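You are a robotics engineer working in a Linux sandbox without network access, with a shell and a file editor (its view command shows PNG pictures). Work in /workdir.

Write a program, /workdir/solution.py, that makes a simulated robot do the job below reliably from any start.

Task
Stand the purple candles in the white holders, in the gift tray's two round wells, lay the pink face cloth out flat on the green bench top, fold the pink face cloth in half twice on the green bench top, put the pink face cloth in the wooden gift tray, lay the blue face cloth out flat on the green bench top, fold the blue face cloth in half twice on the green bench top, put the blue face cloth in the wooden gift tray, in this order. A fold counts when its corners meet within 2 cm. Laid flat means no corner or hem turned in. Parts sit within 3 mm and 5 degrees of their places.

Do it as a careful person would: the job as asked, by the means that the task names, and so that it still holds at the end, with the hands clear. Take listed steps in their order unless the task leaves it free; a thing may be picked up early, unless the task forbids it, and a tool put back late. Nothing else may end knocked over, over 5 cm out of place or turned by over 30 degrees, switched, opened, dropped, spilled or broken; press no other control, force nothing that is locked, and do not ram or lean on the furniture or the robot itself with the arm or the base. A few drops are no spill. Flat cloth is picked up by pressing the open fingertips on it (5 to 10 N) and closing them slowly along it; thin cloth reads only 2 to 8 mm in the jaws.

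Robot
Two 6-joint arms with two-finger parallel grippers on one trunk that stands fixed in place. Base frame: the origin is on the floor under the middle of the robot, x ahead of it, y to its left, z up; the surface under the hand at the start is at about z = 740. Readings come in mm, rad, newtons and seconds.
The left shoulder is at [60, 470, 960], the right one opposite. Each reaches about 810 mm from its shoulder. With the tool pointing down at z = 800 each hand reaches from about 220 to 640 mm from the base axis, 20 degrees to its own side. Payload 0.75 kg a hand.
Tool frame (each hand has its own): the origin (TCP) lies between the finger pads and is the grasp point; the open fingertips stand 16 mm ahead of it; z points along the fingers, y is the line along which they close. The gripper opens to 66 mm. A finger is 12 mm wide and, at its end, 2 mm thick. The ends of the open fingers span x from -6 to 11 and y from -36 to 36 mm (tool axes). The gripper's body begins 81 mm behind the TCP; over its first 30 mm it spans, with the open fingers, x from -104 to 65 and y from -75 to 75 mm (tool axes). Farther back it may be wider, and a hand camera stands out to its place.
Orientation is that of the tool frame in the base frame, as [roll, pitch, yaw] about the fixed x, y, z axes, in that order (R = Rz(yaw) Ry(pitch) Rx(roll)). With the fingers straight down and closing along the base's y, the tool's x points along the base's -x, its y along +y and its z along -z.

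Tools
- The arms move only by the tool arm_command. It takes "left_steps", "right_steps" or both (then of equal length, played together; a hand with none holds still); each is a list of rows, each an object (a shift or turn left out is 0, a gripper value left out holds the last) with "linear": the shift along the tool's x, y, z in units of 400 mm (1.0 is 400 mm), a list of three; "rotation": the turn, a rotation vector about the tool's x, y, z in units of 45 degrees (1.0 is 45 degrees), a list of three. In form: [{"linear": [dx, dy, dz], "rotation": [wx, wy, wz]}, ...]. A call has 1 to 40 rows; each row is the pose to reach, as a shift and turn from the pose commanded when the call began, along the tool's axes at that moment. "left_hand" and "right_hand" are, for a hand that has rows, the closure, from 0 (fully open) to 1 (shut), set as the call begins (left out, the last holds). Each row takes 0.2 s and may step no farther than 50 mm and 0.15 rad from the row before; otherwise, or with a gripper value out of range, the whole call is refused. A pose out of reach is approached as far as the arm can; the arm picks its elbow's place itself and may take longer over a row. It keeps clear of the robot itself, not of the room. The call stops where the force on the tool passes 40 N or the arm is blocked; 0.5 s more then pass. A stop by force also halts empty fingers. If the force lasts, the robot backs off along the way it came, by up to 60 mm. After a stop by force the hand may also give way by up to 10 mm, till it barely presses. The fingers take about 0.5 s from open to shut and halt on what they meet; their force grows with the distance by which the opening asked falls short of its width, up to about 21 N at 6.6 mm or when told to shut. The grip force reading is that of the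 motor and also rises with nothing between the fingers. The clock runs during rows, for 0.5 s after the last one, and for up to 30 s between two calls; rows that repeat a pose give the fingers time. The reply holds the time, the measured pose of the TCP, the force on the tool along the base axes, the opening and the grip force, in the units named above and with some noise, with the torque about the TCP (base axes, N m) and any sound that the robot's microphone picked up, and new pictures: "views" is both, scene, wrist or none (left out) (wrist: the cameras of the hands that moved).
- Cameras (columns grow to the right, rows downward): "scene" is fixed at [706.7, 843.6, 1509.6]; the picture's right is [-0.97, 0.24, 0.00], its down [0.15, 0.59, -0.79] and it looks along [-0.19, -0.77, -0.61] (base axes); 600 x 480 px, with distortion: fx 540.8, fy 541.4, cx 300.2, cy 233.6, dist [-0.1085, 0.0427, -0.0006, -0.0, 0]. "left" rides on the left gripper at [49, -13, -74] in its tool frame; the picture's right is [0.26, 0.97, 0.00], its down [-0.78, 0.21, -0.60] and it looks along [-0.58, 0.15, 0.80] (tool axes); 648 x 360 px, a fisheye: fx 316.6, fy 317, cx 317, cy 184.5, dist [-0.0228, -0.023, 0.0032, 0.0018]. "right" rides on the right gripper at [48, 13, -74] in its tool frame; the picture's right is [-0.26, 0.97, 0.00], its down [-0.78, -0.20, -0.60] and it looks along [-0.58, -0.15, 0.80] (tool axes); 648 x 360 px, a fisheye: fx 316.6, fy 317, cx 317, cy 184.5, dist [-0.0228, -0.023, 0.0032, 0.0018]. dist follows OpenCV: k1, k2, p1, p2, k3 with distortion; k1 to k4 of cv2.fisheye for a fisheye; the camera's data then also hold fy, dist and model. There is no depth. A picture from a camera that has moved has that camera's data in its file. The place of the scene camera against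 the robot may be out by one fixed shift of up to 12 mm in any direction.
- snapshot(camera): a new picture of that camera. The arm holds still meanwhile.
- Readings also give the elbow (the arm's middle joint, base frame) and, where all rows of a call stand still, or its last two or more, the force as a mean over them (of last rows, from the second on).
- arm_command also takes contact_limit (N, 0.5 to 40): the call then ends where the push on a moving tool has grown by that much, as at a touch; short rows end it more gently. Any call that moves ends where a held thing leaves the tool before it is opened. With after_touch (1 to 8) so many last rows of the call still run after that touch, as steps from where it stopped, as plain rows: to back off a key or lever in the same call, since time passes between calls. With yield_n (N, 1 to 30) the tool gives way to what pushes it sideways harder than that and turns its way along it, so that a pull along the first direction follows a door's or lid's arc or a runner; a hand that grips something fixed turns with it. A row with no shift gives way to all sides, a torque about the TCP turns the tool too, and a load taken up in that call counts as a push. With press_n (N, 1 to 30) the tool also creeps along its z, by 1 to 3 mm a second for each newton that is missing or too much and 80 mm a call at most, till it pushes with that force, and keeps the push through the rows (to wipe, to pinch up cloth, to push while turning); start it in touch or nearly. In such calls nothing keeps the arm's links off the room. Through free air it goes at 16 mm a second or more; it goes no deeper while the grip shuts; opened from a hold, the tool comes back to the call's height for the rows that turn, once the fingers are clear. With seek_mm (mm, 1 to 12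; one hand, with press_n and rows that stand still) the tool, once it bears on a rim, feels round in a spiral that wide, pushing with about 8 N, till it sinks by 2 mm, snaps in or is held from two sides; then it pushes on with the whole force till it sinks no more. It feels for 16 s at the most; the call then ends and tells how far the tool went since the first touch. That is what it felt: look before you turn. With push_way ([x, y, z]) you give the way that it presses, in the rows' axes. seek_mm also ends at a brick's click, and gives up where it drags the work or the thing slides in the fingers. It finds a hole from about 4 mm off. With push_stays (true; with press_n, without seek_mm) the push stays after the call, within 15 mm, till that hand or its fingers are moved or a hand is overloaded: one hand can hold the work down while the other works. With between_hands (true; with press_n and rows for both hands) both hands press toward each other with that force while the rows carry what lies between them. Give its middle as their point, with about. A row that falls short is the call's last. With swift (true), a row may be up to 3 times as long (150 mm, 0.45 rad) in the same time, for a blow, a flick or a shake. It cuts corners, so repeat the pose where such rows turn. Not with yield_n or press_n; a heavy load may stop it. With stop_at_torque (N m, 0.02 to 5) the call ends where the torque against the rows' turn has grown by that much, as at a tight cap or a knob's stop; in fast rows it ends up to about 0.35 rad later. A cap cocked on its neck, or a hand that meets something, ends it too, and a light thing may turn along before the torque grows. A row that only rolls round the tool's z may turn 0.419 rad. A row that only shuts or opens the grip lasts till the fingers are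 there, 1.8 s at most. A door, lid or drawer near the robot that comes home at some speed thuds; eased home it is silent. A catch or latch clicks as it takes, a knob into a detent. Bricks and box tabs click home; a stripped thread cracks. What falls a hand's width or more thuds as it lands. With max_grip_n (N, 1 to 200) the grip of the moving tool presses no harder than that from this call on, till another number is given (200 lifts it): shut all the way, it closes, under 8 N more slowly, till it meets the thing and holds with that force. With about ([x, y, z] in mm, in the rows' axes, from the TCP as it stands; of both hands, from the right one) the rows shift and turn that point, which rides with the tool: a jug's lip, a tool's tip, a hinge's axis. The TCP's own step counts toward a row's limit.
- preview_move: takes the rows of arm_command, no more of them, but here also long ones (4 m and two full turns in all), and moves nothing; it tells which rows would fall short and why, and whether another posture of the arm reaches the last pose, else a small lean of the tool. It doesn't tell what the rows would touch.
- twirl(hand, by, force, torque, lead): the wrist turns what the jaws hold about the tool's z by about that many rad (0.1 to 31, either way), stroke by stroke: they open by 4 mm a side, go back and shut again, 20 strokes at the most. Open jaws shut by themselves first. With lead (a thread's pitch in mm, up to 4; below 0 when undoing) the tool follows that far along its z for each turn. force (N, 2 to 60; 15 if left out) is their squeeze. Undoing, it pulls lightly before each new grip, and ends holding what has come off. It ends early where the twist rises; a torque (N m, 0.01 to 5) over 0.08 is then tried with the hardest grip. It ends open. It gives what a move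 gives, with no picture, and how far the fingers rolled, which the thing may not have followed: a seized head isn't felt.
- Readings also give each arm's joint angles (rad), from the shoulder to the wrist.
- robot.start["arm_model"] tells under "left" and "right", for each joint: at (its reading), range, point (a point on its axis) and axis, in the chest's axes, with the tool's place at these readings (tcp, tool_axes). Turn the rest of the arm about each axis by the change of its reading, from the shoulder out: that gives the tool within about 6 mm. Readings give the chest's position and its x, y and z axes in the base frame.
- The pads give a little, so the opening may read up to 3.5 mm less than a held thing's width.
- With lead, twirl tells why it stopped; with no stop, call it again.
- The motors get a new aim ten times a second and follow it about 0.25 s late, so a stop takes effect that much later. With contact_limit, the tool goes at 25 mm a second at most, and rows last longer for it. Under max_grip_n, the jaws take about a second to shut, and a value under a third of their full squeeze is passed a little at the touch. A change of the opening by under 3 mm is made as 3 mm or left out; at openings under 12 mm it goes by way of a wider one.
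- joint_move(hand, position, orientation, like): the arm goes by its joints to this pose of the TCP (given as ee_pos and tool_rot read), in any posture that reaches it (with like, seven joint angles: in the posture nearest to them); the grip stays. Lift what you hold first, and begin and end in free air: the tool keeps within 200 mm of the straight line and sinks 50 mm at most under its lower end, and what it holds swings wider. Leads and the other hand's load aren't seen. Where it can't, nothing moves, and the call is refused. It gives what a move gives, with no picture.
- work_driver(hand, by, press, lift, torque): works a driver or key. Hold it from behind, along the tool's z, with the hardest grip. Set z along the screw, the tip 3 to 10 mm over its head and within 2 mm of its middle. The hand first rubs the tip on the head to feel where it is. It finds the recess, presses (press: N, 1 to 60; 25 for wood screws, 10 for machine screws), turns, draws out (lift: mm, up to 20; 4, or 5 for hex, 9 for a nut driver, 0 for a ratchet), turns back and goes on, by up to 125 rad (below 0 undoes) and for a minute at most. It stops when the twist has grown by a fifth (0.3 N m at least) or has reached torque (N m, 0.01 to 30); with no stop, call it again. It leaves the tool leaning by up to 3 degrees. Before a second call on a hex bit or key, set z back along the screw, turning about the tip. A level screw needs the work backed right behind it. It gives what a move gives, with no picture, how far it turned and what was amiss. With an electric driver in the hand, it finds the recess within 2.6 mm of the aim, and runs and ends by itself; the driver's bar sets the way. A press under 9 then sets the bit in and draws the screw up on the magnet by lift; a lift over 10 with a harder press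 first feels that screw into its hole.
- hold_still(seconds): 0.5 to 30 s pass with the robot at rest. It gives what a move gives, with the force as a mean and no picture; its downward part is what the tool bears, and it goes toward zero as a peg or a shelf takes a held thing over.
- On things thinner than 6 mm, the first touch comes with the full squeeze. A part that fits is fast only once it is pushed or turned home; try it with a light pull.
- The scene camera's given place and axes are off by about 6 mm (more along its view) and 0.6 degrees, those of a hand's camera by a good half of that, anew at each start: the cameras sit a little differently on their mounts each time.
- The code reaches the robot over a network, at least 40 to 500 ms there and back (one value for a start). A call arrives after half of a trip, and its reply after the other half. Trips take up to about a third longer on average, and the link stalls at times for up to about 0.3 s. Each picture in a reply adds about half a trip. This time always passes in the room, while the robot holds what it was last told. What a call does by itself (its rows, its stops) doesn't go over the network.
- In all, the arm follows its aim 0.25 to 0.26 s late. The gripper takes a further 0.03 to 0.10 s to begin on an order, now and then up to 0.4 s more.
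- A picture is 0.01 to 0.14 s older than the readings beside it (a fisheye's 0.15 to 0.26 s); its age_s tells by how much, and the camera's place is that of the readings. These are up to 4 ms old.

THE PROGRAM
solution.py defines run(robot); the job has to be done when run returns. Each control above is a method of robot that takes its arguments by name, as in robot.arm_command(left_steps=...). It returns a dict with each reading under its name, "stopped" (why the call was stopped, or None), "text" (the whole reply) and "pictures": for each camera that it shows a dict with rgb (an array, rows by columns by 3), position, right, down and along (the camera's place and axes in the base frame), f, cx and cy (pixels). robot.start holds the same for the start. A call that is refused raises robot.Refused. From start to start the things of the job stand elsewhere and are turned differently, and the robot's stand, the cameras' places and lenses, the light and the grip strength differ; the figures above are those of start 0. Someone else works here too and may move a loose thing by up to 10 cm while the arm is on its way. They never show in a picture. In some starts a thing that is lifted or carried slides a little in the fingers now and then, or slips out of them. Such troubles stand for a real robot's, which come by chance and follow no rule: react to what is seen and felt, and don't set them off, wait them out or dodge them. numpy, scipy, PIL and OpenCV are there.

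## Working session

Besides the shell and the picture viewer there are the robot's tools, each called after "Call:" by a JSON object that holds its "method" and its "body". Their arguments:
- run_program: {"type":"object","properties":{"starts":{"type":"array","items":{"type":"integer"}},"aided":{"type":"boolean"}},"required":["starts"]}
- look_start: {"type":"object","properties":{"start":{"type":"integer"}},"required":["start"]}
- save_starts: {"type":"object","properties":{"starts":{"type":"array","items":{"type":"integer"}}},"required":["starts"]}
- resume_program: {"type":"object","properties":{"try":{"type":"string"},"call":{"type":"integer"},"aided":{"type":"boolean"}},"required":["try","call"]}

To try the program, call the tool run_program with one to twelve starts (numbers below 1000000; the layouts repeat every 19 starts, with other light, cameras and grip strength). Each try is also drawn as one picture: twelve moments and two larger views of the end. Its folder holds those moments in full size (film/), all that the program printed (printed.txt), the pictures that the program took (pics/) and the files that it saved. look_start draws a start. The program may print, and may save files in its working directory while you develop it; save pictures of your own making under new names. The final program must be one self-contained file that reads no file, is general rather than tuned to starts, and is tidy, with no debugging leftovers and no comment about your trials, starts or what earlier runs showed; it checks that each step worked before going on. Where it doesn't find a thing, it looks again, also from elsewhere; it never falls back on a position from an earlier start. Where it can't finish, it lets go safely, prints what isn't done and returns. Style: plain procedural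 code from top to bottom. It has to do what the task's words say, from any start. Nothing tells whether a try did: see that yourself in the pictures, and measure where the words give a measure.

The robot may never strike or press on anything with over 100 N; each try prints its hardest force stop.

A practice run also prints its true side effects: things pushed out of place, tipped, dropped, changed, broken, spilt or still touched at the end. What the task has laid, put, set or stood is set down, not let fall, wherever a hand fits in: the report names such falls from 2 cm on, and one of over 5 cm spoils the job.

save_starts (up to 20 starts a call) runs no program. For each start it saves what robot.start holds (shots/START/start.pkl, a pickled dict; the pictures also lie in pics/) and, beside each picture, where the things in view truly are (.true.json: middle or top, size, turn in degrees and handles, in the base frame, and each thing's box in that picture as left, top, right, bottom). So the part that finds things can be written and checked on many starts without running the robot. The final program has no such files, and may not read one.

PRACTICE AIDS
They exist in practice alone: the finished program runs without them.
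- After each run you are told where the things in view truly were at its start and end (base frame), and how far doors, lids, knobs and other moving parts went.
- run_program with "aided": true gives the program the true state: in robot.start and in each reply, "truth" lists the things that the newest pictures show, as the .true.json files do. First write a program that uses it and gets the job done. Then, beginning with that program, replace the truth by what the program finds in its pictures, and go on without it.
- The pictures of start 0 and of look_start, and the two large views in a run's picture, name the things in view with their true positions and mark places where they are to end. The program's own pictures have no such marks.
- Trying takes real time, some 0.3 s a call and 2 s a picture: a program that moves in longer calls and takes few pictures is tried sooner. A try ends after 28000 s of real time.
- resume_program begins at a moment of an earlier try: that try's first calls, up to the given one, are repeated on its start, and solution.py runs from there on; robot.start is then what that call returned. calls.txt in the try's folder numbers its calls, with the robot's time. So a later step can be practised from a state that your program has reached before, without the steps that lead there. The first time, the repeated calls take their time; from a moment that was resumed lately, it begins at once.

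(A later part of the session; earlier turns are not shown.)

```bash
cd /workdir; cat src/p4_seecloth.py dev/x5.py dev/wrap.py
```

```text
# ---------------------------------------------------------------- seeing cloth

def cloth_colour(pic, name):
    """Where the picture has the cloth's colour, which fades toward white in bright light."""
    red, blue = pic['red'], pic['blue']
    faded = (red < -0.02) & (blue > 0.1) if name == 'blue' else (red > 0.03) & (blue > -0.04) & (blue < 0.14 + 0.3 * red)
    return (colour(pic, name) > 0) | (faded & (pic['log'].max(axis=2) > np.log(140.0)))


def cloth_plan(pic, name, points, foot=0.0):
    """For points of a plan: +1 under the cloth, -1 beside it and 0 where the picture doesn't tell."""
    other = (pic['greenness'] > 0.08) | (pic['log'].max(axis=2) > np.log(50.0))
    signs = np.where(cloth_colour(pic, name), 1.0, -1.0 * other) * ~covered_by(pic, filled_wells())
    plan = np.minimum(plan_view(pic, signs, points, foot), plan_view(pic, signs, points, foot + LAYER))
    low, high = world['bench']
    known = np.all((points > low - [60.0, -4.0]) & (points < high + [0.0, -4.0 if name == 'blue' else 60.0]), axis=-1)
    if pic['camera'] in HANDS:
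        rays = (at_height(points, foot) - pic['position']) @ rig[pic['camera']]['axes']
        known &= rays[..., 0] > -0.42 * rays[..., 2]   # farther on, the fingers are in the way
    return (plan * known).astype(np.float32)


def cloth_outline(pic, name, foot=0.0, region=None):
    """The cloth's outline on the bench, counterclockwise in steps of 2 mm; None if it doesn't show."""
    low, high = world['bench'] + [[-60.0], [60.0]] if region is None else region
    plan = cloth_plan(pic, name, grid(low, high, 1.5), foot)
    patch = biggest_patch(cv2.GaussianBlur(plan, (0, 0), 1.0) > 0.1)
    if patch.sum() < 1500:
        return None
    contours, _ = cv2.findContours(patch.astype(np.uint8), cv2.RETR_EXTERNAL, cv2.CHAIN_APPROX_NONE)
    points = low + 1.5 * max(contours, key=len)[:, 0, ::-1]
    points = sum(np.roll(points, k, axis=0) for k in (-1, 0, 1)) / 3
    way = np.r_[0.0, np.cumsum(length(np.diff(points, axis=0)))]
    return np.stack([np.interp(np.arange(0.0, way[-1], 2.0), way, values) for values in points.T], axis=1)


def area(outline):
    return cv2.contourArea(outline.astype(np.float32))


def side_of(direction, way):
    """An edge's direction and the direction into the cloth, for an edge that runs with (1) or against (-1) the outline."""
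    return unit(direction), turned(unit(direction), way * np.pi / 2)


def outline_corners(outline):
    """The outline's corners, each with its two sides and with how much it looks like a corner of the cloth (0 to 1)."""
    def chords(near, far):
        return [np.roll(outline, -way * far, axis=0) - np.roll(outline, -way * near, axis=0) for way in (1, -1)]

    def bends(near, far):
        after, before = chords(near, far)
        return wrap(bearing(after.T) - bearing(-before.T))

    bend, sharp, true_bend = bends(0, 10), bends(1, 6), bends(3, 16)
    corners = []
    for index in np.flatnonzero((bend == maximum_filter1d(bend, 21, mode='wrap')) & (bend > 0.55)):
        sides = [side_of(chord[index], way) for chord, way in zip(chords(3, 16), (1, -1))]
        rightness = np.interp(true_bend[index], [0.7, 1.15, 1.45, 1.8, 2.4], [0.05, 0.4, 1.0, 1.0, 0.6])
        sharpness = np.clip(sharp[index] / max(true_bend[index], 0.7) / 0.85, 0.3, 1.0)
        place = outline[index] - 3.0 * unit(sides[0][0] + sides[1][0])
        corners.append({'index': index, 'place': place, 'sides': sides, 'inset': 17.0, 'merit': rightness * sharpness})
    return corners


def straight_run(outline, index, way):
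    """The points of the outline from one of them on, as far as they keep close to a straight line."""
    points = outline[(index + way * np.arange(min(150, len(outline) // 2))) % len(outline)] - outline[index]
    count = 2
    while count < len(points) and np.abs(points[:count] @ turned(unit(points[count]), np.pi / 2)).max() < 9.0:
        count += 1
    return outline[index] + points[:count]


def rectangle(outline, forward=(1.0, 0.0)):
    """The outline as a rectangle: its middle, its axis nearest to forward, its sides along and across that, and its misfit."""
    angle = np.radians(cv2.minAreaRect(outline.astype(np.float32))[2])
    axis = max((heading(angle + k * np.pi / 2) for k in range(4)), key=lambda direction: direction @ forward)
    axes = np.array([axis, turned(axis, np.pi / 2)])
    local = outline @ axes.T
    low, high = np.percentile(local, [8, 92], axis=0)
    beyond = np.maximum(low - local, local - high).max(axis=1)
    gaps = [length(local - corner).min() for corner in itertools.product(*zip(low, high))]
    return {'middle': (low + high) / 2 @ axes, 'axes': axes, 'sides': high - low,
            'misfit': max(np.abs(beyond).max(), max(gaps))}


def corner_of(shape, far, left, inset):
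    """A rectangle's corner (far and left are 1 or -1), held across the side that runs to the left or the right."""
    forward, sideways = -far * shape['axes'][0], -left * shape['axes'][1]
    place = shape['middle'] + shape['sides'] / 2 * [far, left] @ shape['axes']
    return {'place': place, 'sides': [(sideways, forward), (forward, sideways)], 'inset': inset}


def edge_hold(place, side):
    return {'place': place, 'sides': [side, (-side[0], side[1])], 'inset': 0.0}


def other_side(hold):
    return {**hold, 'sides': hold['sides'][::-1]}


def sight_hold(pic, name, hold, search, swing=0.45, least=0.5):
    """Put a corner or a point of an edge where the picture shows it; False if there is none near."""
    is_corner, arm = hold['inset'] > 0.0, 28 if pic['camera'] in HANDS else 50
    offsets = grid([-search - arm] * 2, [search + arm + 1] * 2, 1.0)
    plan = cloth_plan(pic, name, hold['place'] + offsets)
    known, window, total = (plan != 0).astype(np.float32), grid((-arm, -arm), (arm + 1, arm + 1), 1.0), 0.0
    for along, inward in hold['sides']:
        responses = []
        for angle in np.linspace(-swing, swing, 9):
            u, v = window @ turned(along, angle), window @ turned(inward, angle)
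            strips = [((u > 0) & (u < arm) & (np.abs(v) < 5.0)) * np.clip(sign * v, 0.0, 1.0) for sign in (1, -1)]
            inner, outer = (strip / strip.sum() for strip in strips)
            in_view = np.minimum(cv2.filter2D(known, -1, inner), cv2.filter2D(known, -1, outer))
            contrast = np.minimum(cv2.filter2D(plan, -1, inner - outer) / 2, in_view)
            responses.append(contrast / np.maximum(in_view, 0.6) - 0.1 * abs(angle))
        total = total + np.max(responses, axis=0) / 2
    astray = length(offsets) > search if is_corner else np.abs(offsets @ hold['sides'][0][0]) > 1.0
    scores = (total - 0.15 * (length(offsets) / search) ** 2 - 9.0 * astray).ravel()
    best = scores.argmax()
    dbg('quiet sight', pic['camera'], hold['place'], offsets.reshape(-1, 2)[best], float(total.ravel()[best]))
    if total.ravel()[best] < least:
        return False
    hold['place'] = hold['place'] + offsets.reshape(-1, 2)[best]
    return True


V = dict(slack=0.0, grip=200.0)
RNG = [None]
SCOOPS = {'D': [(-9.0, 49.0, 24.0), (12.0, 28.0, 23.0), (25.0, 15.0, 16.0)],
          'K': [(-8.0, 60.0, 23.0), (17.0, 35.0, 21.0), (30.0, 22.0, 13.0, 6.0), (41.0, 11.0, 6.6, 10.0)],
          'E': [(-8.0, 60.0, 23.0), (14.0, 38.0, 23.0), (32.0, 20.0, 19.0)]}


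def pick_variants():
    r = RNG[0]
    V.update(s3=str(r.choice(list('DKE'))), up=0.65, down=0.9, rel=float(r.choice([0.6, 0.42])), grip3=float(r.choice([200.0, 9.0])))


def check_views(name, shape, folds, hand='right'):
    f, l = shape['axes']; corner = corner_of(shape, -1, -1, 20.0)
    def view(nadir, yaw, height):
        d = heading(yaw); e = turned(d, np.pi / 2)
        return reaching(hand, at_height(corner['place'] + np.array(nadir) @ shape['axes'] + 45.0 * d - 13.0 * e, height), yaw)
    yaw = bearing(f)
    reply = go(hand, raised(hand, 110.0), view((-45.0, -20.0), yaw + 0.6, 110.0), grip=OPEN, rest=2, views='wrist'); tell(name, 'checka')
    sight_hold(picture(hand, reply), name, corner, 25, 0.2)
    go(hand, view((-30.0, -40.0), yaw + 0.6, 85.0), speed=100.0, rest=2, views='wrist'); tell(name, 'checkb')
    dbg('corner', corner['place'], yaw)
    if folds == 3:
        go(hand, view((-5.0, 135.0), yaw + 0.3, 95.0), speed=150.0, rest=2, views='wrist'); tell(name, 'checks')
        go(hand, raised(hand, 110.0))


def pack_cloth(name, until):
    for _ in range(4):
        try:
            return pack_cloth_(name, until)
        except Exception:
            dbg('EXC', _tb.format_exc())


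def pack_cloth_(name, until):
    folds, doubts, stale, widest, rooms = 0, [], 0, 0.0, 0
    while _CLK[0] < UNTIL + 60:
        doubts += free_hands()
        pic = picture('scene', park(views='scene'))
        c = tell(name, 'folds %d' % folds)
        if name == 'pink' and folds == 0 and rooms < 3 and make_room('blue', pic):
            rooms += 1
            continue
        outline = cloth_outline(pic, name)
        if outline is None:
            continue
        if np.all(np.abs(to_tray(at_height(outline.mean(axis=0), 0.0))[:2]) < TRAY_HALF):
            shape = rectangle(cloth_outline(pic, name, 18.0, world['tray'][:2] + np.array([[-220.0, -130.0], [220.0, 130.0]])), heading(world['tray'][2]))
            dbg('in tray', shape['sides'], 'misfit %.0f' % shape['misfit'], to_tray(at_height(shape['middle'], 0.0))[:2] - [SPOTS[name], 0.0])
            if folds == 3:
                check_views(name, shape, 3)
                if _CLK[0] > until - 130:
                    return
            doubts, folds = take_out(shape), 0
            continue
        shape = rectangle(outline)
        dbg('SHAPE', folds, shape['sides'], 'misfit %.0f area %.2f' % (shape['misfit'], area(outline) / CLOTH ** 2), shape['middle'], folds < 3 and has_shape(shape, folds))
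        if folds == 3 or (folds == 2 and length(c[:, None, :2] - c[:, :2]).max() > 35.0) or (folds < 2 and not has_shape(shape, folds)):
            folds = 0
        if folds == 2:
            find_tray(pic)
            check_views(name, shape, 2)
            pick_variants(); dbg('SCOOPV', V)
            folds += put_in_tray(name, shape)
        elif folds == 1:
            folds += fold_again(name, shape)
        elif has_shape(shape, 0) and shape['axes'][0, 0] > 0.96 and pinch_poses(far_corners(shape)):
            V['slack'] = float(RNG[0].choice([15.0, 25.0])); dbg('VARIANTS', V)
            folds += fold_once(name, shape)
            stale, widest, doubts = 0, 0.0, []
        else:
            stale = 0 if area(outline) > 1.03 * widest else stale + 1
            widest = max(widest, area(outline))
            if spread_out(name, outline, stale < 2, doubts) == 1:
                stale, widest = 0, 0.0


UNTIL = 1200.0


def run(robot):
    set_up(robot)
    RNG[0] = np.random.default_rng(int(abs(rig['left']['read_at'][0] * 1000 + rig['right']['read_at'][1] * 77)))
    survey()
    stand_candles()
    dbg('CANDLES DONE')
    try:
        for name, until in (('pink', 700.0), ('blue', UNTIL)):
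            pack_cloth(name, until)
            dbg('PACKED', name)
    except GiveUp as problem:
        dbg('GAVE UP', problem)
    free_hands()
    park()


# ======== development only ========
import json as _json, time as _time, traceback as _tb, pickle as _pk
_N = [0]; _T0 = [0]; TRUTH = {}; _CLK = [0]
np.set_printoptions(precision=1, suppress=True, linewidth=200)


def dbg(*a):
    txt = ' '.join(('%.2f' % x) if isinstance(x, float) else str(x) for x in a)
    with open('dbg.txt', 'a') as f:
        f.write('[%d %.0fs] %s\n' % (_N[0] - 1, _CLK[0], txt))


def dump(name, **k):
    with open('d%03d_%s.pkl' % (_N[0] - 1, name), 'wb') as f:
        _pk.dump(k, f)


def _plain(v):
    if isinstance(v, dict): return {k: _plain(x) for k, x in v.items() if k not in ('robot', 'model_')}
    if isinstance(v, (list, tuple)): return [_plain(x) for x in v]
    return v.tolist() if hasattr(v, 'tolist') else v


def _log(name, kw, r):
    e = {k: v for k, v in r.items() if k not in ('pictures', 'text', 'arm_model')}
    e['call'] = name; e['real'] = _time.time() - _T0[0]
    e['kw'] = {k: (len(v) if k.endswith('steps') else v) for k, v in kw.items()}
    e['last'] = {k: v[-1] for k, v in kw.items() if k.endswith('steps')}
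    e['pics'] = {c: {k: v for k, v in p.items() if k != 'rgb'} for c, p in (r.get('pictures') or {}).items()}
    if e['pics']:
        e['rig'] = rig; e['world'] = {k: v for k, v in world.items() if k != 'heaps'}
    for c, p in (r.get('pictures') or {}).items():
        cv2.imwrite('n%03d_%s.png' % (_N[0], c), np.ascontiguousarray(p['rgb'][:, :, ::-1]))
    for t in r.get('truth') or []:
        if 'cloth' in t['name']: TRUTH[t['name'].split()[0]] = t
    with open('log.jsonl', 'a') as f:
        f.write(_json.dumps(_plain(e)) + '\n')
    _N[0] += 1; _CLK[0] = r.get('clock', _CLK[0])
    if r.get('stopped'): dbg('STOPPED', r['stopped'][:110])
    for k in r:
        if 'out of reach' in k: dbg('SHORT', k[:6], r[k])
    if 'sound' in r.get('text', ''): dbg('SOUND', [l for l in r['text'].split('\n') if 'sound' in l])


class _Proxy:
    def __init__(self, robot):
        self._r = robot; self.start = robot.start; self.Refused = robot.Refused
        _T0[0] = _time.time(); _log('start', {}, robot.start)

    def __getattr__(self, name):
        def call(**kw):
            r = getattr(self._r, name)(**kw)
            _log(name, kw, r)
            return r
        return call


def _arr(v):
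    if isinstance(v, dict): return {k: (x if k == 'model' else _arr(x)) for k, x in v.items()}
    if isinstance(v, list):
        try: return np.array(v, float) if v and v[0] is not None and not isinstance(v[0], str) else v
        except Exception: return v
    return v


def resume(robot):
    rig.clear(); world.clear()
    rig.update(_arr(STATE['rig'])); world.update(_arr(STATE['world'])); rig['robot'] = robot
    for h in HANDS:
        rig[h]['model'] = STATE['model'][h]; rig[h]['lead'] = np.zeros(7)
    take_readings(robot.hold_still(seconds=0.5))
    for h in HANDS: rig[h]['sent_axes'] = rig[h]['read_axes']


def tell(name='pink', tag=''):
    if name not in TRUTH: return
    t = TRUTH[name]; c = np.array(t['own_corners'])
    dbg('TRUTH', tag, name, ' '.join('%d,%d,%d' % (p[0], p[1], p[2] - 740) for p in c), 'sides', length((c - np.roll(c, -1, 0))[:, :2]).round().astype(int).tolist(),
        'spread %d' % length(c[:, None, :2] - c[:, :2]).max(), 'open', t.get('lies_open'), 'top %d' % (t.get('top_z', 740) - 740))
    return c


_run = run


def run(robot):
    try:
        _run(_Proxy(robot))
    except Exception:
        dbg(_tb.format_exc()); print(_tb.format_exc()[-700:])
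    print('real %.0f s' % (_time.time() - _T0[0]))
```

```bash
cd /workdir; cat src/p5_cloth.py
```

```text
# ---------------------------------------------------------------- taking hold of cloth

def hull_of(pose):
    return pose[:3] + HULL @ tool_axes(pose).T


def can_take(hand, pose):
    """Whether the hand reaches a pose, clear of its stand, the tray, the candles and what stands beside the bench."""
    points = hull_of(pose)
    local = to_tray(points)
    least = np.select([points[:, 0] < STAND_FRONT + 16.0, length(local[:, None, :2] - WELLS).min(axis=1) < 50.0,
                       np.all(np.abs(local[:, :2]) < TRAY_HALF + 12.0, axis=1),
                       np.abs(points[:, 1] - world['bench'][:, 1].mean()) > np.ptp(world['bench'][:, 1]) / 2 + 45.0],
                      [135.0, 88.0, TRAY_HEIGHT + 8.0, 80.0], 15.0)
    return np.all(local[:, 2] > least) and abs(pose[3] - arm_bearing(hand, pose)) < 2.6 and in_reach(hand, pose)


def clears_arm(pose, other, other_pose):
    """Whether a hand in this pose keeps away from the other arm."""
    arm = rig[other]['shoulder'] + np.linspace(0.0, 0.85, 12)[:, None] * wrist_offset(other, other_pose)
    return length(hull_of(pose)[:, None, :2] - arm[:, :2]).min() > 110.0


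def holding(hands):
    return all(0.4 < rig[hand]['width'] < 22.0 for hand in hands)


def carry(stations, **options):
    """Take cloth through stations, each a pose by hand; None if it slipped or the hands were held up."""
    reply = move({hand: [station[hand] for station in stations] for hand in stations[0]}, **options)
    arrived = all(length(rig[hand]['pose'][:3] - pose[:3]) < 45.0 for hand, pose in stations[-1].items())
    if not (arrived and holding(stations[0])): dbg('CARRY FAILED', arrived, [rig[h]['width'] for h in stations[0]])
    return reply if arrived and holding(stations[0]) else None


def pressing(hands, force):
    way = np.mean([rig[hand]['sent_axes'].T @ -UP for hand in hands], axis=0)
    return {'press_n': force, 'push_way': way.tolist()}


def let_go_of_cloth(hands, opening=40.0):
    stay(hands, 2, grip=opening)
    move({hand: [raised(hand, 60.0)] for hand in hands})


def look_at_holds(name, holds, poses, look):
    """Bring the hands, turned as in poses, over their holds and correct these; gives the hands that don't see theirs."""
    back, past, search = look
    paths = {}
    for hand, pose in poses.items():
        view = backed(shifted(pose, at_height(holds[hand]['place'] + past * heading(pose[3]), 0.0) - tip_of(pose)), back)
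        view = reaching(hand, tip_of(view), view[3], view[4:])
        paths[hand] = [raised(hand, 130.0), shifted(view, UP * 25.0), view] if look == FAR_LOOK else [view]
    reply = move(paths, speed=200.0 if look == FAR_LOOK else 140.0, grip=30.0, rest=2, views='wrist')
    return [hand for hand in holds if not sight_hold(picture(hand, reply), name, holds[hand], search)]


def pinch_ways(hand, hold, swings, wanted_lean):
    """The cost, the lean and the pose of each way in which a hand can pinch a hold across its first side."""
    (along, inward), ways = hold['sides'][0], []
    tip = at_height(hold['place'] + hold['inset'] * along + 8.0 * inward, 0.0)
    for swing, lean in itertools.product(swings, np.arange(-0.6, 0.86, 0.06)):
        pose = rolled_pose(hand, tip, bearing(along) + swing, lean, 0.08 * inward)
        if in_reach(hand, backed(pose, 100.0)) and can_take(hand, shifted(pose, UP * -4.0)):
            ways.append((abs(np.sin(swing)) + abs(lean - wanted_lean), lean, pose))
    return ways


def hand_extent(lean):
    """How far a hand stands out from its fingertips in the direction in which it faces."""
    return max(104.0 * np.cos(lean) - 100.0 * np.sin(lean), 50.0 - 216.0 * np.sin(lean))


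def pinch_poses(holds):
    """The best poses for one hand or for both to pinch their holds, or None."""
    if len(holds) == 1:
        (hand, hold), = holds.items()
        ways = [way for choice in (hold, other_side(hold))
                for way in pinch_ways(hand, choice, (0.0, 0.5, -0.5, np.pi, np.pi + 0.5, np.pi - 0.5), 0.0)]
        return {hand: min(ways, key=lambda way: way[0])[2]} if ways else None
    spacing = length(holds['left']['place'] - holds['right']['place']) - sum(hold['inset'] for hold in holds.values())
    ways = itertools.product(*(pinch_ways(hand, holds[hand], (0.0, 0.25, -0.25, 0.5, -0.5), 0.24) for hand in HANDS))
    for left, right in sorted(ways, key=lambda pair: pair[0][0] + pair[1][0]):
        if (hand_extent(left[1]) + hand_extent(right[1]) + 20.0 < spacing
                and clears_arm(left[2], 'right', right[2]) and clears_arm(right[2], 'left', left[2])):
            return {'left': left[2], 'right': right[2]}
    return None


def touch_down(poses, opening, force):
    """Press the open fingertips on the bench or the cloth; gives the height of each hand's lower fingertip."""
    hands = list(poses)
    move({hand: [raised(hand, 32.0)] + [shifted(pose, UP * height) for height in (28.0, 11.0, 0.0)]
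          for hand, pose in poses.items()}, speed=[120.0, 140.0, 100.0, 40.0], grip=opening)
    stay(hands, 6, **pressing(hands, force))
    return {hand: tip_of(rig[hand]['pose'])[2] - abs(rig[hand]['axes'][2, 1]) * opening / 2 - TABLE for hand in hands}


def pinch(poses):
    """Pinch up cloth; gives the hands that come away empty."""
    hands, heights = list(poses), touch_down(poses, 40.0, 6.5)
    stay(hands, 4, grip=0.0, **pressing(hands, 6.5))
    for hand in hands: dbg('pinched', hand, poses[hand], 'z %.1f' % heights[hand], tip_of(rig[hand]['pose']) - tip_of(poses[hand]), 'B', 'W', rig[hand]['width'])
    empty = [hand for hand in hands if not holding([hand])]
    if empty:
        let_go_of_cloth(hands)
    return empty


def take_holds(name, holds, doubts):
    """Close in on holds by the hands' cameras and pinch them; False, with the places noted as doubtful, if that fails."""
    places, poses = {hand: hold['place'] for hand, hold in holds.items()}, pinch_poses(holds)
    for look in (FAR_LOOK, NEAR_LOOK):
        unseen = look_at_holds(name, holds, poses, look)
        poses = pinch_poses(holds)
        if unseen or poses is None:
            dbg('NOT SIGHTED' if poses else 'NO POSES')
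            doubts += [(places[hand], 0.3 if unseen or len(holds) == 1 else 0.55) for hand in unseen or holds]
            return False
    empty = pinch(poses)
    doubts += [(places[hand], 0.6) for hand in empty]
    return not empty


def scoop(hand, name, corner, lean, steps):
    """Grip all layers of a folded cloth's side edge by a near corner; False if the hand comes away empty.

    Each step tells how far the lower finger has slid under the edge, and how far inward and above it the upper one is.
    """
    inward, forward = corner['sides'][0]
    view = {hand: rolled_pose(hand, at_height(corner['place'], 0.0), bearing(forward), lean, 0.45 * inward)}
    if any(look_at_holds(name, {hand: corner}, view, look) for look in (FAR_LOOK, NEAR_LOOK)):
        return False
    edge = edge_hold(corner['place'] + corner['inset'] * forward, (forward, inward))

    def jaws(under, gap, rise, lift=0.0):
        tip = at_height(edge['place'] + (under + gap / 2) * inward, lift + rise / 2)
        return rolled_pose(hand, tip, bearing(forward), lean, np.arctan2(rise, gap) * inward), np.hypot(gap, rise)

    if look_at_holds(name, {hand: edge}, {hand: jaws(*steps[0])[0]}, NEAR_LOOK):
        return False
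    pose, opening = jaws(*steps[0])
    lowest = touch_down({hand: pose}, opening, V['force'])[hand]
    for step in steps[1:]:
        pose, opening = jaws(*step)
        go(hand, shifted(pose, UP * np.clip(lowest, -5.0, 5.0)), speed=25.0, grip=opening, rest=1, **pressing([hand], V['force']))
    stay([hand], 4 if V['grip'] > 100 else 6, grip=0.0, max_grip_n=V['grip'], **pressing([hand], V['force']))
    dbg('scooped', hand, 'z %.1f depth %.1f' % (lowest, (tip_of(rig[hand]['pose'])[:2] - edge['place']) @ inward), 'W', rig[hand]['width'], 'lean %.2f' % lean)
    return holding([hand])


# ---------------------------------------------------------------- laying a cloth out flat

def work_line():
    """The y of a flat cloth's middle: beside the tray, far enough from it for the cameras to see its edge."""
    gap = 46.0 if world['eye'][1] < world['tray'][1] else 36.0
    return max(world['tray'][1] + TRAY_HALF[1] + gap + CLOTH / 2, -40.0)


def drag_out(hand):
    """Let the cloth hang from one hand and draw it out along the bench; gives the doubt about the place let go."""
    start, thin = max(world['tray'][1] + TRAY_HALF[1] + 55.0, -45.0), rig[hand]['width'] < THIN
    end = min(start + 355.0, world['bench'][1, 1] - 40.0) if hand == 'left' else start + 150.0
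    pose = rig[hand]['pose']
    lifted = [raised(hand, 190.0 if pose[1] > start - 100.0 else 340.0), reaching(hand, at_height([385.0, start + 60.0], 375.0), 0.0)]
    drawn = [reaching(hand, at_height([385.0, y], height), 0.0)
             for y, height in ((start, 360.0), ((start + end) / 2, 185.0), (end, 10.0))]
    if carry([{hand: pose} for pose in lifted], speed=200.0):
        carry([{hand: pose} for pose in drawn], speed=170.0)
    let_go_of_cloth([hand], 50.0)
    return [(rig[hand]['pose'][:2], 0.65 if thin else 0.45)]


def facing_pair(middle, height, spacing):
    """Poses of both hands that hold a hem across the robot's front."""
    lean = next(lean for lean in np.arange(0.25 if height > 100.0 else 0.15, 1.5, 0.05) if 2 * hand_extent(lean) + 20.0 < spacing)
    return {hand: reaching(hand, at_height(middle + [0.0, SIDE[hand] * spacing / 2], height),
                           -SIDE[hand] * np.pi / 2, np.array([0.0, -SIDE[hand] * lean])) for hand in HANDS}


def lay_down(holds):
    """Let the cloth hang between both hands and lay it down toward the robot; gives the doubts about the places let go."""
    full, corners = CLOTH - 35.0, [SIDE[hand] for hand in HANDS if holds[hand]['inset'] > 0.0]
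    gap, near = length(tip_of(rig['left']['pose']) - tip_of(rig['right']['pose'])), 304.0
    trust = {hand: 0.6 if rig[hand]['width'] < THIN else 0.35 for hand in HANDS}
    spacing = min(full, gap + (15.0 if len(corners) == 2 else 3.0))
    across = work_line() + sum(corners) * (full - spacing) / 2
    across = next((y for y in across + np.arange(0.0, 150.0, 10.0)
                   if can_take('right', facing_pair(np.array([near, y]), 6.0, spacing)['right'])), across + 150.0)
    top = 280.0 if len(corners) == 2 else 340.0
    start, hung = {hand: raised(hand, 50.0) for hand in HANDS}, facing_pair(np.array([470.0, across]), top, spacing)
    stations = [start]
    for share in (0.25, 0.5, 0.75):
        poses = {hand: start[hand] + share * (hung[hand] - start[hand]) for hand in HANDS}
        line = tip_of(poses['left']) - tip_of(poses['right'])
        stations.append({hand: shifted(poses[hand], SIDE[hand] * unit(line) * (gap - length(line)) / 2) for hand in HANDS})
    way = [facing_pair(np.array([x, across]), height, spacing)
           for x, height in ((610.0, top), (470.0, 160.0), (near + 37.0, 40.0), (near, 6.0))]
    if not (carry(stations + [hung], speed=170.0) and carry(way[:1], rest=1) and carry(way[1:], speed=150.0)):
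        return free_hands()
    let_go_of_cloth(HANDS)
    return [(rig[hand]['pose'][:2], trust[hand]) for hand in HANDS]


def free_hands():
    """After a move that went wrong: lay down what still hangs from a hand, and open both."""
    high = [hand for hand in HANDS if holding([hand]) and tip_of(rig[hand]['pose'])[2] > TABLE + 45.0]
    shut = [hand for hand in HANDS if rig[hand]['width'] < 22.0 and hand not in high[:1]]
    if shut:
        let_go_of_cloth(shut)
    if not high:
        return []
    park([hand for hand in HANDS if hand != high[0]])
    return drag_out(high[0])


def hem_holds(outline, corners):
    """Pairs of holds along a stretch of the outline that begins at a corner, each with its merit."""
    pairs = []
    for first, second in itertools.permutations(corners, 2):
        line = second['place'] - first['place']
        facing = min(first['sides'][0][0] @ unit(line), -second['sides'][1][0] @ unit(line))
        if 0.75 * CLOTH < length(line) < CLOTH + 18.0 and facing > 0.8:
            pairs.append((1.5 * first['merit'] * second['merit'] * facing, first, other_side(second)))
    for corner, way in itertools.product(corners, (1, -1)):
        run = straight_run(outline, corner['index'], way)
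        span = min(length(run[-1] - corner['place']) - 18.0, CLOTH - 20.0)
        if span > 135.0:
            index = np.abs(length(run - corner['place']) - span).argmin()
            point = edge_hold(run[index], side_of(run[index - 20] - run[index], -way))
            pairs.append((0.9 * corner['merit'] * span / CLOTH, corner if way == 1 else other_side(corner), point))
    return pairs


def spread_out(name, outline, both_hands, doubts):
    """One move toward a flat cloth: lay it down by a hem if both hands can take one, else draw it out by a corner."""
    corners = outline_corners(outline)
    for corner in corners:
        corner['merit'] *= np.prod([trust for place, trust in doubts if length(corner['place'] - place) < 38.0])
        corner['merit'] *= 1.0 if on_bench(corner['place'], -20.0) else 0.3
    options = [(merit, dict(zip(HANDS, holds))) for merit, *pair in hem_holds(outline, corners) if both_hands
               for holds in (pair, pair[::-1]) if merit > 0.33
               and unit(holds[0]['place'] - holds[1]['place'])[1] > -0.35]
    options.sort(key=lambda option: -option[0] - 0.01 * unit(option[1]['left']['place'] - option[1]['right']['place'])[1])
    toward_camera = unit(world['eye'][:2] - outline.mean(axis=0))
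    corners.sort(key=lambda corner: -corner['merit'] * (1.0 + 0.3 * unit(corner['place'] - outline.mean(axis=0)) @ toward_camera))
    options += [(corner['merit'], {hand: corner}) for hand in HANDS for corner in corners]
    for merit, holds in options:
        if pinch_poses(holds):
            dbg('PLAN', '%.2f' % merit, {h: (x['place'], x['inset']) for h, x in holds.items()})
            if take_holds(name, holds, doubts):
                doubts[:] = lay_down(holds) if len(holds) == 2 else drag_out(*holds)
            return len(holds)
    raise GiveUp('the %s face cloth is out of reach' % name)


def make_room(name, pic):
    """Draw a cloth that waits its turn out of the place where the other one is spread; False if there is no need."""
    outline = cloth_outline(pic, name)
    if outline is None:
        return False
    inside = np.minimum(575.0 - outline[:, 0], work_line() + CLOTH / 2 + 30.0 - outline[:, 1])
    index = inside.argmax()
    holds = {'left': edge_hold(outline[index], side_of(outline[(index + 6) % len(outline)] - outline[index - 6], 1))}
    if inside[index] < 0.0 or not pinch_poses(holds):
        return False
    dbg('MAKE ROOM', outline[index], inside[index])
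    if take_holds(name, holds, []):
        goal = np.array([640.0, world['bench'][1, 1] - 90.0])
        carry([{'left': pose} for pose in (raised('left', 120.0), *(reaching('left', at_height(goal, height), 0.0) for height in (120.0, 35.0)))])
        let_go_of_cloth(['left'])
    return True


# ---------------------------------------------------------------- folding and packing

def far_corners(shape):
    return {hand: corner_of(shape, 1, SIDE[hand], 17.0) for hand in HANDS}


def fold_once(name, shape):
    """Bring the far corners onto the near ones with both hands; False if that went wrong.

    Drawing the cloth taut first tells how much of it went into the fingers. The upper half is laid a little to the
    right, as the second fold takes up more of the lower half.
    """
    holds, (forward, left) = far_corners(shape), shape['axes']
    if not take_holds(name, holds, []):
        return False
    tell(name, 'pinched')
    goals = {hand: corner_of(shape, -1, SIDE[hand], hold['inset']) for hand, hold in holds.items()}
    taut = {hand: reaching(hand, at_height(tip_of(rig[hand]['pose'])[:2] + 18.0 * forward, 9.0), rig[hand]['pose'][3],
                           rig[hand]['pose'][4:]) for hand in HANDS}
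    if carry([taut], speed=60.0) is None:
        return False
    starts = {hand: rig[hand]['pose'] for hand in HANDS}
    tell(name, 'taut'); dbg('taut tips', [tip_of(p) for p in starts.values()], 'insets', [round(g['inset']) for g in goals.values()])
    for hand, goal in goals.items():
        goal['place'] += holds[hand]['place'] - far_corners(shape)[hand]['place'] + 38.0 * forward

    def station(share, height, twist=0.0, aside=0.0):
        poses = {}
        for hand, goal in goals.items():
            start, tip, along = starts[hand], tip_of(starts[hand])[:2], goal['sides'][0][0]
            gathered = np.clip(CLOTH - (tip - goal['place']) @ forward, 8.0, 42.0)
            end = goal['place'] + (goal['inset'] + V['slack'] * (aside > 0)) * along + (gathered - 3.0 + 5.0 * SIDE[hand]) * forward - aside * left
            yaw = start[3] + min(1.0, 2 * share) * wrap(bearing(along) - start[3])
            poses[hand] = reaching(hand, at_height(tip * (1 - share) + end * share, height), yaw - SIDE[hand] * twist,
                                   start[4:] * (1 - share) + 0.28 * heading(yaw) * share)
        return poses

    arc = [(0.06, 38.0), (0.25, 82.0), (0.5, 98.0, 0.1), (0.7, 86.0, 0.25), (0.83, 62.0, 0.35)]
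    reply = carry([station(*step) for step in arc], speed=120.0, rest=2, views='wrist')
    if reply is None:
        return False
    for hand, goal in goals.items():
        sight_hold(picture(hand, reply), name, goal, 26, 0.2, 0.7)
    tell(name, 'arc'); dbg('goals', [g['place'] for g in goals.values()], 'gathered', [round(CLOTH - (tip_of(starts[h])[:2] - g['place']) @ forward) for h, g in goals.items()])
    if carry([station(0.96, 28.0, 0.0, 6.0), station(1.0, 13.0, 0.0, 6.0)], speed=60.0, rest=1) is None:
        return False
    tell(name, 'down')
    let_go_of_cloth(HANDS, 30.0)
    return True


def fold_again(name, shape):
    """Draw the strip to the left and turn its left half over like a page; False if that went wrong."""
    hand, lean, held = 'left', 0.15, corner_of(shape, -1, 1, 38.0)
    V['force'] = 5.5; V['grip'] = 200.0
    if not scoop(hand, name, held, lean, [(-9.0, 45.0, 6.5)]):
        return False
    tip, span, inset = tip_of(rig[hand]['pose'])[:2], CLOTH - 33.0, held['inset']

    def page(place, height, roll, axis, twist=0.0):
        yaw = bearing(axis) - np.pi / 2 - twist
        return {hand: rolled_pose(hand, at_height(place, height), yaw, lean - 0.5 * twist, roll * axis)}

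    x, axis = max(tip[0], 350.0), heading(np.pi / 2 - 0.07)
    nearest = next(y for y in np.arange(0.0, 400.0, 5.0) if in_reach(hand, page([x, y], 25.0, 0.5, axis)[hand]))
    start = np.array([x, max(nearest + span - 15.0, world['tray'][1] + 215.0 + span, tip[1] + 25.0)])
    reply = carry([{hand: shifted(rig[hand]['pose'], UP * 14.0)}, page(start, 20.0, -0.45, axis)], speed=120.0, rest=1, views='scene')
    if reply is None:
        return False
    start, forward = tip_of(rig[hand]['pose'])[:2], turned(axis, -np.pi / 2)
    corner = {'place': start - span * axis - inset * forward, 'sides': [(forward, axis), (axis, forward)], 'inset': inset}
    seen = sight_hold(picture('scene', reply), name, corner, 60, 0.3)
    tell(name, 'dragged')
    dbg('tail', corner['place'], seen, 'W', rig[hand]['width'], 'tip', tip_of(rig[hand]['pose']))

    def station(share, height, roll, twist=0.0, back=0.0):
        line = start - corner['place']
        axis = turned(unit(line), np.arcsin(inset / length(line)))
        forward = turned(axis, -np.pi / 2)
        end = corner['place'] + (inset + 7.0) * forward + 30.0 * axis
        return page(start + share * (end - start) - back * forward, height, roll, axis, twist)

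    arc = [(0.06, 42.0, -0.3), (0.25, 78.0, -0.1), (0.5, 92.0, 0.2, 0.1, 9.0), (0.66, 84.0, 0.35, 0.2, 17.0), (0.8, 66.0, 0.4, 0.3, 24.0)]
    reply = carry([station(*step) for step in arc], speed=120.0, rest=2, views='wrist')
    if reply is None:
        return False
    seen = sight_hold(picture(hand, reply), name, corner, 22, 0.2, 0.7)
    tell(name, 'arc2')
    if carry([station(0.94, 46.0, 0.45, 0.0, 4.0), station(1.0, 36.0, 0.45)], speed=60.0, rest=1) is None:
        return False
    dbg('fold 2 at', tip_of(rig[hand]['pose']), 'W', rig[hand]['width'], 'edge', corner['place'], seen)
    stay([hand], 2, grip=58.0)
    go(hand, station(1.08, 60.0, 0.4)[hand], station(1.1, 90.0, 0.3)[hand], speed=80.0)
    return True


def put_in_tray(name, shape):
    """Carry the folded cloth by its open edge and lay it in the tray; False if it didn't get there."""
    hand, corner, (forward, inward) = 'right', corner_of(shape, -1, -1, 42.0), shape['axes']
    steps, hang, k, flat = SCOOPS[V['s3']], 0.7, V['down'], V['rel']
    last = -76.0 + steps[0][0] + steps[0][1]
    rise = [(8.0, 22.0, 0.75), (32.0, 68.0, hang), (62.0, 117.0, hang), (62.0, 165.0, hang)]
    way = [(last + 100.0 * k, 165.0, hang), (last + 95.0 * k, 117.0, hang), (last + 50.0 * k, 72.0, (hang + flat) / 2),
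           (last + 16.0 * k, 38.0, flat), (last, 22.0, flat)]
    yaw = world['tray'][2]

    def station(across, height, roll, lean):
        tip = from_tray([SPOTS[name] - shape['sides'][0] / 2 + corner['inset'], across, height])
        return rolled_pose(hand, tip, yaw, lean, roll * heading(yaw + np.pi / 2))

    def lifted(inside, height, roll, lean):
        tip = at_height(corner['place'] + corner['inset'] * forward + inside * inward, height)
        return rolled_pose(hand, tip, bearing(forward), lean, roll * inward)

    def reaches(lean):
        poses = [lifted(30.0, 10.0, 0.37, lean)] + [lifted(45.0 + d, h, r, lean) for d, h, r in rise] + [station(*step, lean) for step in way]
        return all(in_reach(hand, pose) for pose in poses)

    lean = next(filter(reaches, np.arange(-0.2, 0.7, 0.05)), 0.7)
    V['force'] = 6.0; V['grip'] = V['grip3']
    if not scoop(hand, name, corner, lean, steps):
        return False
    tell(name, 'scooped')
    inside = (tip_of(rig[hand]['pose'])[:2] - corner['place']) @ inward
    up = [{hand: lifted(inside + d, h, r, lean)} for d, h, r in rise]
    if not carry(up[:2], speed=80.0, rest=2, views='wrist'):
        return False
    dbg('lifted W', rig[hand]['width']); tell(name, 'lifted')
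    if not carry(up[2:] + [{hand: station(*way[0], lean)}], speed=120.0, rest=2):
        return False
    if not carry([{hand: station(*step, lean)} for step in way[1:]], speed=80.0, rest=1, views='wrist'):
        return False
    tell(name, 'laid')
    stay([hand], 2, grip=34.0, max_grip_n=200.0)
    go(hand, station(last - 22.0, 48.0, flat - 0.05, lean), station(last - 38.0, 100.0, 0.4, lean), speed=80.0)
    return True


def take_out(shape):
    """Pinch a cloth in the tray by its uppermost corner and draw it out on the bench again."""
    tip = at_height(corner_of(shape, -1, -1, 0.0)['place'] + [30.0, 42.0] @ shape['axes'], 18.0)
    touch_down({'right': reaching('right', tip, world['tray'][2])}, 62.0, 7.0)
    stay(['right'], 7, grip=0.0, max_grip_n=7.0, **pressing(['right'], 7.0))
    stay(['right'], 2, grip=0.0, max_grip_n=200.0)
    dbg('take out', 'W', rig['right']['width'])
    return drag_out('right') if holding(['right']) else free_hands()


def has_shape(shape, folds):
    """Whether the outline is that of a cloth that lies flat (0 folds) or is neatly folded once or twice."""
    wanted = np.array([[CLOTH, CLOTH], [CLOTH / 2 + 3.0, CLOTH + 4.0], [CLOTH / 2 + 6.0, CLOTH / 2 + 5.0]])[folds]
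    return np.abs(shape['sides'] - wanted).max() < 16.0 and shape['misfit'] < (17.0, 19.0, 24.0)[folds]
```

```bash
cd /workdir/dev; cat off.py t3.py t42.py; cat t48.py
```

```text
"""offline helpers: load the program's parts with a fake robot"""
import os, sys, json, pickle, glob, numpy as np, cv2
np.set_printoptions(precision=2, suppress=True, linewidth=160)
NS = {}
VERBOSE = [False]
def dbg(*a, **k):
    if VERBOSE[0]: print(*a)
NS['V']={'pinch':'B'}; NS['dbg'] = dbg; NS['dump'] = lambda *a, **k: None
for f in sorted(glob.glob('/workdir/' + os.environ.get('SRC', 'src') + '/p*.py')):
    exec(compile(open(f).read(), f, 'exec'), NS)
globals().update({k: v for k, v in NS.items() if not k.startswith('__')})
class Fake:
    def __init__(s, start): s.start = start
    def hold_still(s, seconds): return s.start
def start_of(s):
    return pickle.load(open(f'/workdir/shots/{s if os.path.exists(f"/workdir/shots/{s}") else s % 19}/start.pkl', 'rb'))
def truth_of(s):
    T = {}
    for c in ('scene', 'left', 'right'):
        for t in json.load(open(f'/workdir/shots/{s if os.path.exists(f"/workdir/shots/{s}") else s % 19}/pics/000_{c}.true.json'))['things']:
            t.pop('box', None)
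            if t not in T.setdefault(t['name'], []): T[t['name']].append(t)
    return T
def load(run):
    return [json.loads(l) for l in open(f'{run}/log.jsonl')]
def reply_of(run, L, n):
    r = dict(L[n]); r['pictures'] = {}
    for cam, d in r['pics'].items():
        c = {k: (np.array(v) if isinstance(v, list) else v) for k, v in d.items()}
        c['rgb'] = cv2.imread(f'{run}/n{n:03d}_{cam}.png')[:, :, ::-1].copy()
        r['pictures'][cam] = c
    return r
def draw(pic, pts, col=(0, 0, 255), im=None, k=1):
    im = cv2.resize(pic['rgb'][:, :, ::-1].copy(), None, fx=k, fy=k, interpolation=cv2.INTER_CUBIC) if im is None else im
    for p in project(pic, np.asarray(pts).reshape(-1, 3)):
        cv2.circle(im, (int(round((p[0] + .5) * k - .5)), int(round((p[1] + .5) * k - .5))), 1, col, -1)
    return im
def tile(ims, cols, out='/workdir/view/a.png'):
    h, w = max(i.shape[0] for i in ims), max(i.shape[1] for i in ims)
    ims = [np.pad(i, ((0, h - i.shape[0]), (0, w - i.shape[1]), (0, 0))) for i in ims]
    while len(ims) % cols: ims.append(ims[0] * 0)
    cv2.imwrite(out, np.vstack([np.hstack(ims[k:k + cols]) for k in range(0, len(ims), cols)]))
from off import *
def restore(e):
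    rig.clear(); world.clear()
    def arr(v):
        if isinstance(v, dict): return {k: arr(x) for k, x in v.items()}
        if isinstance(v, list):
            try: return np.array(v, float) if v and v[0] is not None and not isinstance(v[0], str) else v
            except Exception: return v
        return v
    rig.update(arr(e['rig'])); world.update(arr(e['world']))
    world['filled'] = e['world'].get('filled')
    for h in HANDS:
        a = rig[h]
        if 'tilt' in a and 'misreading' in NS:
            R = Rotation.from_euler('xyz', e.get(h + '_tool_rot', [0, 0, 0])).as_matrix(); at = np.array(e.get(h + '_ee_pos', [0, 0, 0]))
            a['offsets'] = np.zeros(10); a['nudge'] = np.r_[a['shift'], turn(UP * bearing(at - 200 * R[:, 2] - a['shoulder'])) @ a['tilt']]
    take_readings(e)
if __name__ == '__main__':
    run = sys.argv[1]; L = load(run); ims = []
    for n in map(int, sys.argv[3:]):
        e = L[n]; restore(e); cam = [c for c in e['pics'] if c != 'scene'][0]
        pic = picture(cam, reply_of(run, L, n))
        im = cv2.resize(pic['rgb'][:, :, ::-1].copy(), None, fx=2, fy=2, interpolation=cv2.INTER_CUBIC)
        im = np.clip(255*(im/255.)**0.7,0,255).astype(np.uint8)
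        ims.append(im[60:660, 300:1000])
    tile(ims, int(sys.argv[2]))
from t3 import *
import vs2, re
run='../runs/'+sys.argv[1]; L=load(run); ims=[]
def nums(s): return np.array([float(v) for v in re.findall(r'-?\d+\.?\d*',s)])
D=open(run+'/dbg.txt').read().split('\n')
for a in sys.argv[3:]:
    n=int(a[:-1]); cam={'l':'left','r':'right'}[a[-1]]
    restore(L[n]); pic=picture(cam,reply_of(run,L,n)); Z=1
    im=np.clip(255*(pic['rgb'][:,:,::-1]/255.)**0.75,0,255).astype(np.uint8).copy()
    for t in L[n].get('truth') or []:
        if 'cloth' in t['name']:
            for p in project(pic,np.array(t['own_corners'])): cv2.circle(im,(int(p[0]*Z),int(p[1]*Z)),3,(0,255,255),1)
    for l in D:
        if l.startswith('[%d '%n) and 'quiet sight '+cam in l:
            v=nums(l.split(cam)[1]); 
            for q,col in ((v[:2],(0,0,255)),(v[:2]+v[2:4],(255,255,255))):
                p=project(pic,at_height(q,3.0)); cv2.drawMarker(im,(int(p[0]*Z),int(p[1]*Z)),col,0,10,1)
    cv2.putText(im,a,(5,350),0,0.6,(255,255,255),2); ims.append(im)
tile(ims,int(sys.argv[2]))
from t3 import *
import vs2, re
def nums(s): return np.array([float(v) for v in re.findall(r'-?\d+\.?\d*',s)])
def cases(prefix,tag='checkb'):
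    out=[]
    for run in sorted(glob.glob('../runs/'+prefix+'*')):
        L=None; D=open(run+'/dbg.txt').read().split('\n')
        for k,l in enumerate(D):
            if 'TRUTH '+tag in l:
                L=L or load(run); n=int(l[1:].split()[0]); v=nums([x for x in D[k:k+3] if '] corner' in x][0].split('corner')[1]); name=l.split()[4]
                c=np.array([t for t in L[n]['truth'] if t['name'].startswith(name)][0]['own_corners'])
                out.append(dict(run=run,L=L,n=n,name=name,place=v[:2],yaw=v[2],c=c,tray=c[:,1].mean()<-150))
    return out
def measure(pic,name,place,yaw,foot,thr=0.03,r=3):
    axes=np.array([heading(yaw),heading(yaw+np.pi/2)]); local=grid((-30,-30),(55,55),0.5); points=place+local@axes
    log=cv2.GaussianBlur(pic['log'],(0,0),0.6)
    slope=np.sqrt(sum((cv2.Sobel(log,cv2.CV_32F,*d)**2).sum(2) for d in ((1,0),(0,1))))/8
    cloth=cloth_colour(pic,name)
    g=plan_view(pic,slope,points,foot+25.0,1.0)
    smooth=cv2.erode(((g<thr)&(plan_view(pic,cloth,points,foot+25.0)>0.5)).astype(np.uint8),np.ones((2*r+1,2*r+1)))
    count,labels=cv2.connectedComponents(smooth,connectivity=4)
    inner=labels[(local>28).all(-1)]; top=labels==np.bincount(inner[inner>0],minlength=1).argmax()
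    tc=local[top][local[top].sum(1).argmin()]-(r*0.5+1.5)
    sil=biggest_patch(cv2.morphologyEx((cloth_plan(pic,name,points,foot+5.0)>0.5).astype(np.uint8),cv2.MORPH_OPEN,np.ones((5,5))))
    P=local[sil]; S=np.array([P[(P@heading(a)).argmin()] for a in (0.35,0.785,1.22)])
    C=np.vstack([S,tc]); im=plan_view(pic,pic['rgb'],points,foot+25.0)[:,:,::-1]; im=np.clip(255*(im/255.)**0.7,0,255).astype(np.uint8).copy()
    cv2.drawContours(im,cv2.findContours(top.astype(np.uint8),cv2.RETR_LIST,cv2.CHAIN_APPROX_NONE)[0],-1,(0,255,255),1)
    return C,length(C[:,None]-C).max(),im,axes,sil
if __name__=='__main__':
    E=cases(sys.argv[1]); ims=[]
    for k,e in enumerate(E):
        restore(e['L'][e['n']]); pic=picture('right',reply_of(e['run'],e['L'],e['n']))
        C,sp,im,axes,sil=measure(pic,e['name'],e['place'],e['yaw'],5.0*e['tray'],float(sys.argv[2]))
        c=e['c']; t=(c[:,:2]-e['place'])@axes.T; true=vs2.spread(c)
        print(k,e['run'][-2:],e['n'],'T' if e['tray'] else ' ','est %.0f true %.0f'%(sp,true),' '.join('%d,%d'%tuple(p) for p in C-C[3]),'|',' '.join('%d,%d,%d'%(*p,z-740) for p,z in zip(t-t[(t.sum(1)*0+c[:,2]).argmax()],c[:,2])))
        for p in C[:3]: cv2.circle(im,(int(p[1]*2+60),int(p[0]*2+60)),2,(255,255,255),1)
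        cv2.circle(im,(int(C[3,1]*2+60),int(C[3,0]*2+60)),2,(0,0,255),1)
        cv2.putText(im,'%d %d/%d'%(k,sp,true),(3,165),0,0.45,(255,255,255),1); ims.append(im)
    tile(ims,10)
```

```bash
cd /workdir/dev; cat t55.py t40.py; ls ../runs | tail -14; python3 mv.py 038 | head -60
```

```text
from vs2 import *
np.set_printoptions(precision=1, suppress=True, linewidth=200)
F,S=load(sys.argv[1]); X=[]
for e in F:
    if 'folds2' not in e or spread(e['folds2'])>30: continue
    a,c=e['folds1'][:,:2],e['folds2'][:,:2]
    X.append(np.r_[e['V']['slack'],a[1]-a[0],a[2]-a[3],c[1]-c[0],c[2]-c[3],(c[2]+c[3]-c[0]-c[1])/2,(c[1]+c[2]-c[0]-c[3])/2,e['w']])
X=np.array(X); print('slack eR eL | fr-nr fl-nl | top-bottom | inner-outer w')
for s in np.unique(X[:,0]): Y=X[X[:,0]==s]; print(len(Y),Y.mean(0),'\n  ',Y.std(0))
print('dR',(X[:,5:7]-X[:,1:3]).mean(0),(X[:,5:7]-X[:,1:3]).std(0),'dL',(X[:,7:9]-X[:,3:5]*[1,-1]).mean(0),(X[:,7:9]-X[:,3:5]*[1,-1]).std(0))
from vs2 import *
np.set_printoptions(precision=1, suppress=True, linewidth=200)
F,S=load(sys.argv[1])
cen=lambda c:(c[:,:2]-c[:,:2].mean(0)).ravel()
R=[]
for e in S:
    e['first']=any(f['run']==e['run'] and 'folds2' in f and np.all(f['folds2']==e['before']) for f in F)
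    if 'lifted' not in e or e['lifted'][:,2].min()<20 or spread(e['before'])>33: continue
    k='folds2' if 'folds2' in e else 'folds3' if 'folds3' in e else None
    if k is None: continue
    e['tray']=k=='folds3'; e['after']=e[k]; e['d']=cen(e[k])-cen(e['before'])
    if spread(e[k])>60: continue
    R.append(e)
def st(name,L):
    if not L: return
    D=np.array([e['d'] for e in L]); print('%-12s n%2d'%(name,len(L)),'mean',D.mean(0),'sd',D.std(0),'rms sd %.1f'%np.sqrt(D.var(0).mean()),'dspread %.1f'%np.mean([spread(e['after'])-spread(e['before']) for e in L]))
st('all',R)
for k in ('s3','grip3','rel'):
    for v in sorted({e['V'][k] for e in R}): st('%s %s'%(k,v),[e for e in R if e['V'][k]==v])
for s in 'DEK':
    for g in (9,200): st('%s %d'%(s,g),[e for e in R if e['V']['s3']==s and e['V']['grip3']==g])
for e in R:
    if e['first'] or e['tray']:
        V=e['V']; print(e['run'][9:],e['n'],'T' if e['tray'] else 'F',V['s3'],int(V['grip3']),V['down'],V['up'],'|',' '.join('%3d,%3d'%tuple(p) for p in cen(e['before']).reshape(4,2)),'|',' '.join('%3d,%3d'%tuple(p) for p in e['d'].reshape(4,2)),'| z',e['after'][:,2].astype(int).tolist(),int(spread(e['before'])),int(spread(e['after'])))
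037_start31
037_start33
038_start25
038_start30
038_start32
038_start34
038_start35
038_start36
038_start37
038_start38
038_start39
038_start40
038_start42
038_start50
start32 218 FORCE row 3 (right hand): t r 358,47,25 W36 P rows 3
start32 305 FORCE row 3 (right hand): t r 365,61,25 W42 P rows 3
start34 226 ('tray', 0) [-1. -3.  0.] tilt 0 r 581,-372,107 W34 rows 7
start34 414 ('holder', 0) [-2. -2.  0.] tilt 0 r 430,-377,108 W34 rows 7
start34 414 ('holder', 1) [ 0. -2.  0.] tilt 0 r 430,-377,108 W34 rows 7
start34 414 ('tray', 0) [ 0. -2.  0.] tilt 0 r 430,-377,108 W34 rows 7
start37 204 FORCE row 1 (left hand): th l 371,325,16 W19 r 321,126,22 W11 P rows 4
start38 173 FORCE row 3 (right hand): t r 335,51,17 W22 P rows 3
start38 179 ('holder', 1) [ 3. -2.  0.] tilt 0 r 585,-378,101 W34 rows 7
start38 179 ('holder', 0) [ 1. -2.  0.] tilt 0 r 585,-378,101 W34 rows 7
start38 179 ('tray', 0) [ 2. -8.  0.] tilt 0 r 585,-378,101 W34 rows 7
start39 256 ('tray', 0) [ 0. -2.  0.] tilt 0 r 582,-376,121 W34 rows 7
start39 361 FORCE row 1 (left hand): th l 269,307,17 W29 r 328,98,27 W3 P rows 4
start39 369 FORCE row 1 (left hand): th l 261,298,17 W28 r 328,97,26 W4 P rows 4
start40 405 ('holder', 0) [2. 1. 0.] tilt 0 l 314,-58,18 W41 r 523,-67,24 W39 rows 6
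start42 418 FORCE row 1 (left hand): th l 359,317,18 W6 r 307,166,26 W6 P rows 4
start42 429 FORCE row 1 (left hand): th l 280,212,19 W32 r 294,6,23 W6 P rows 4
```

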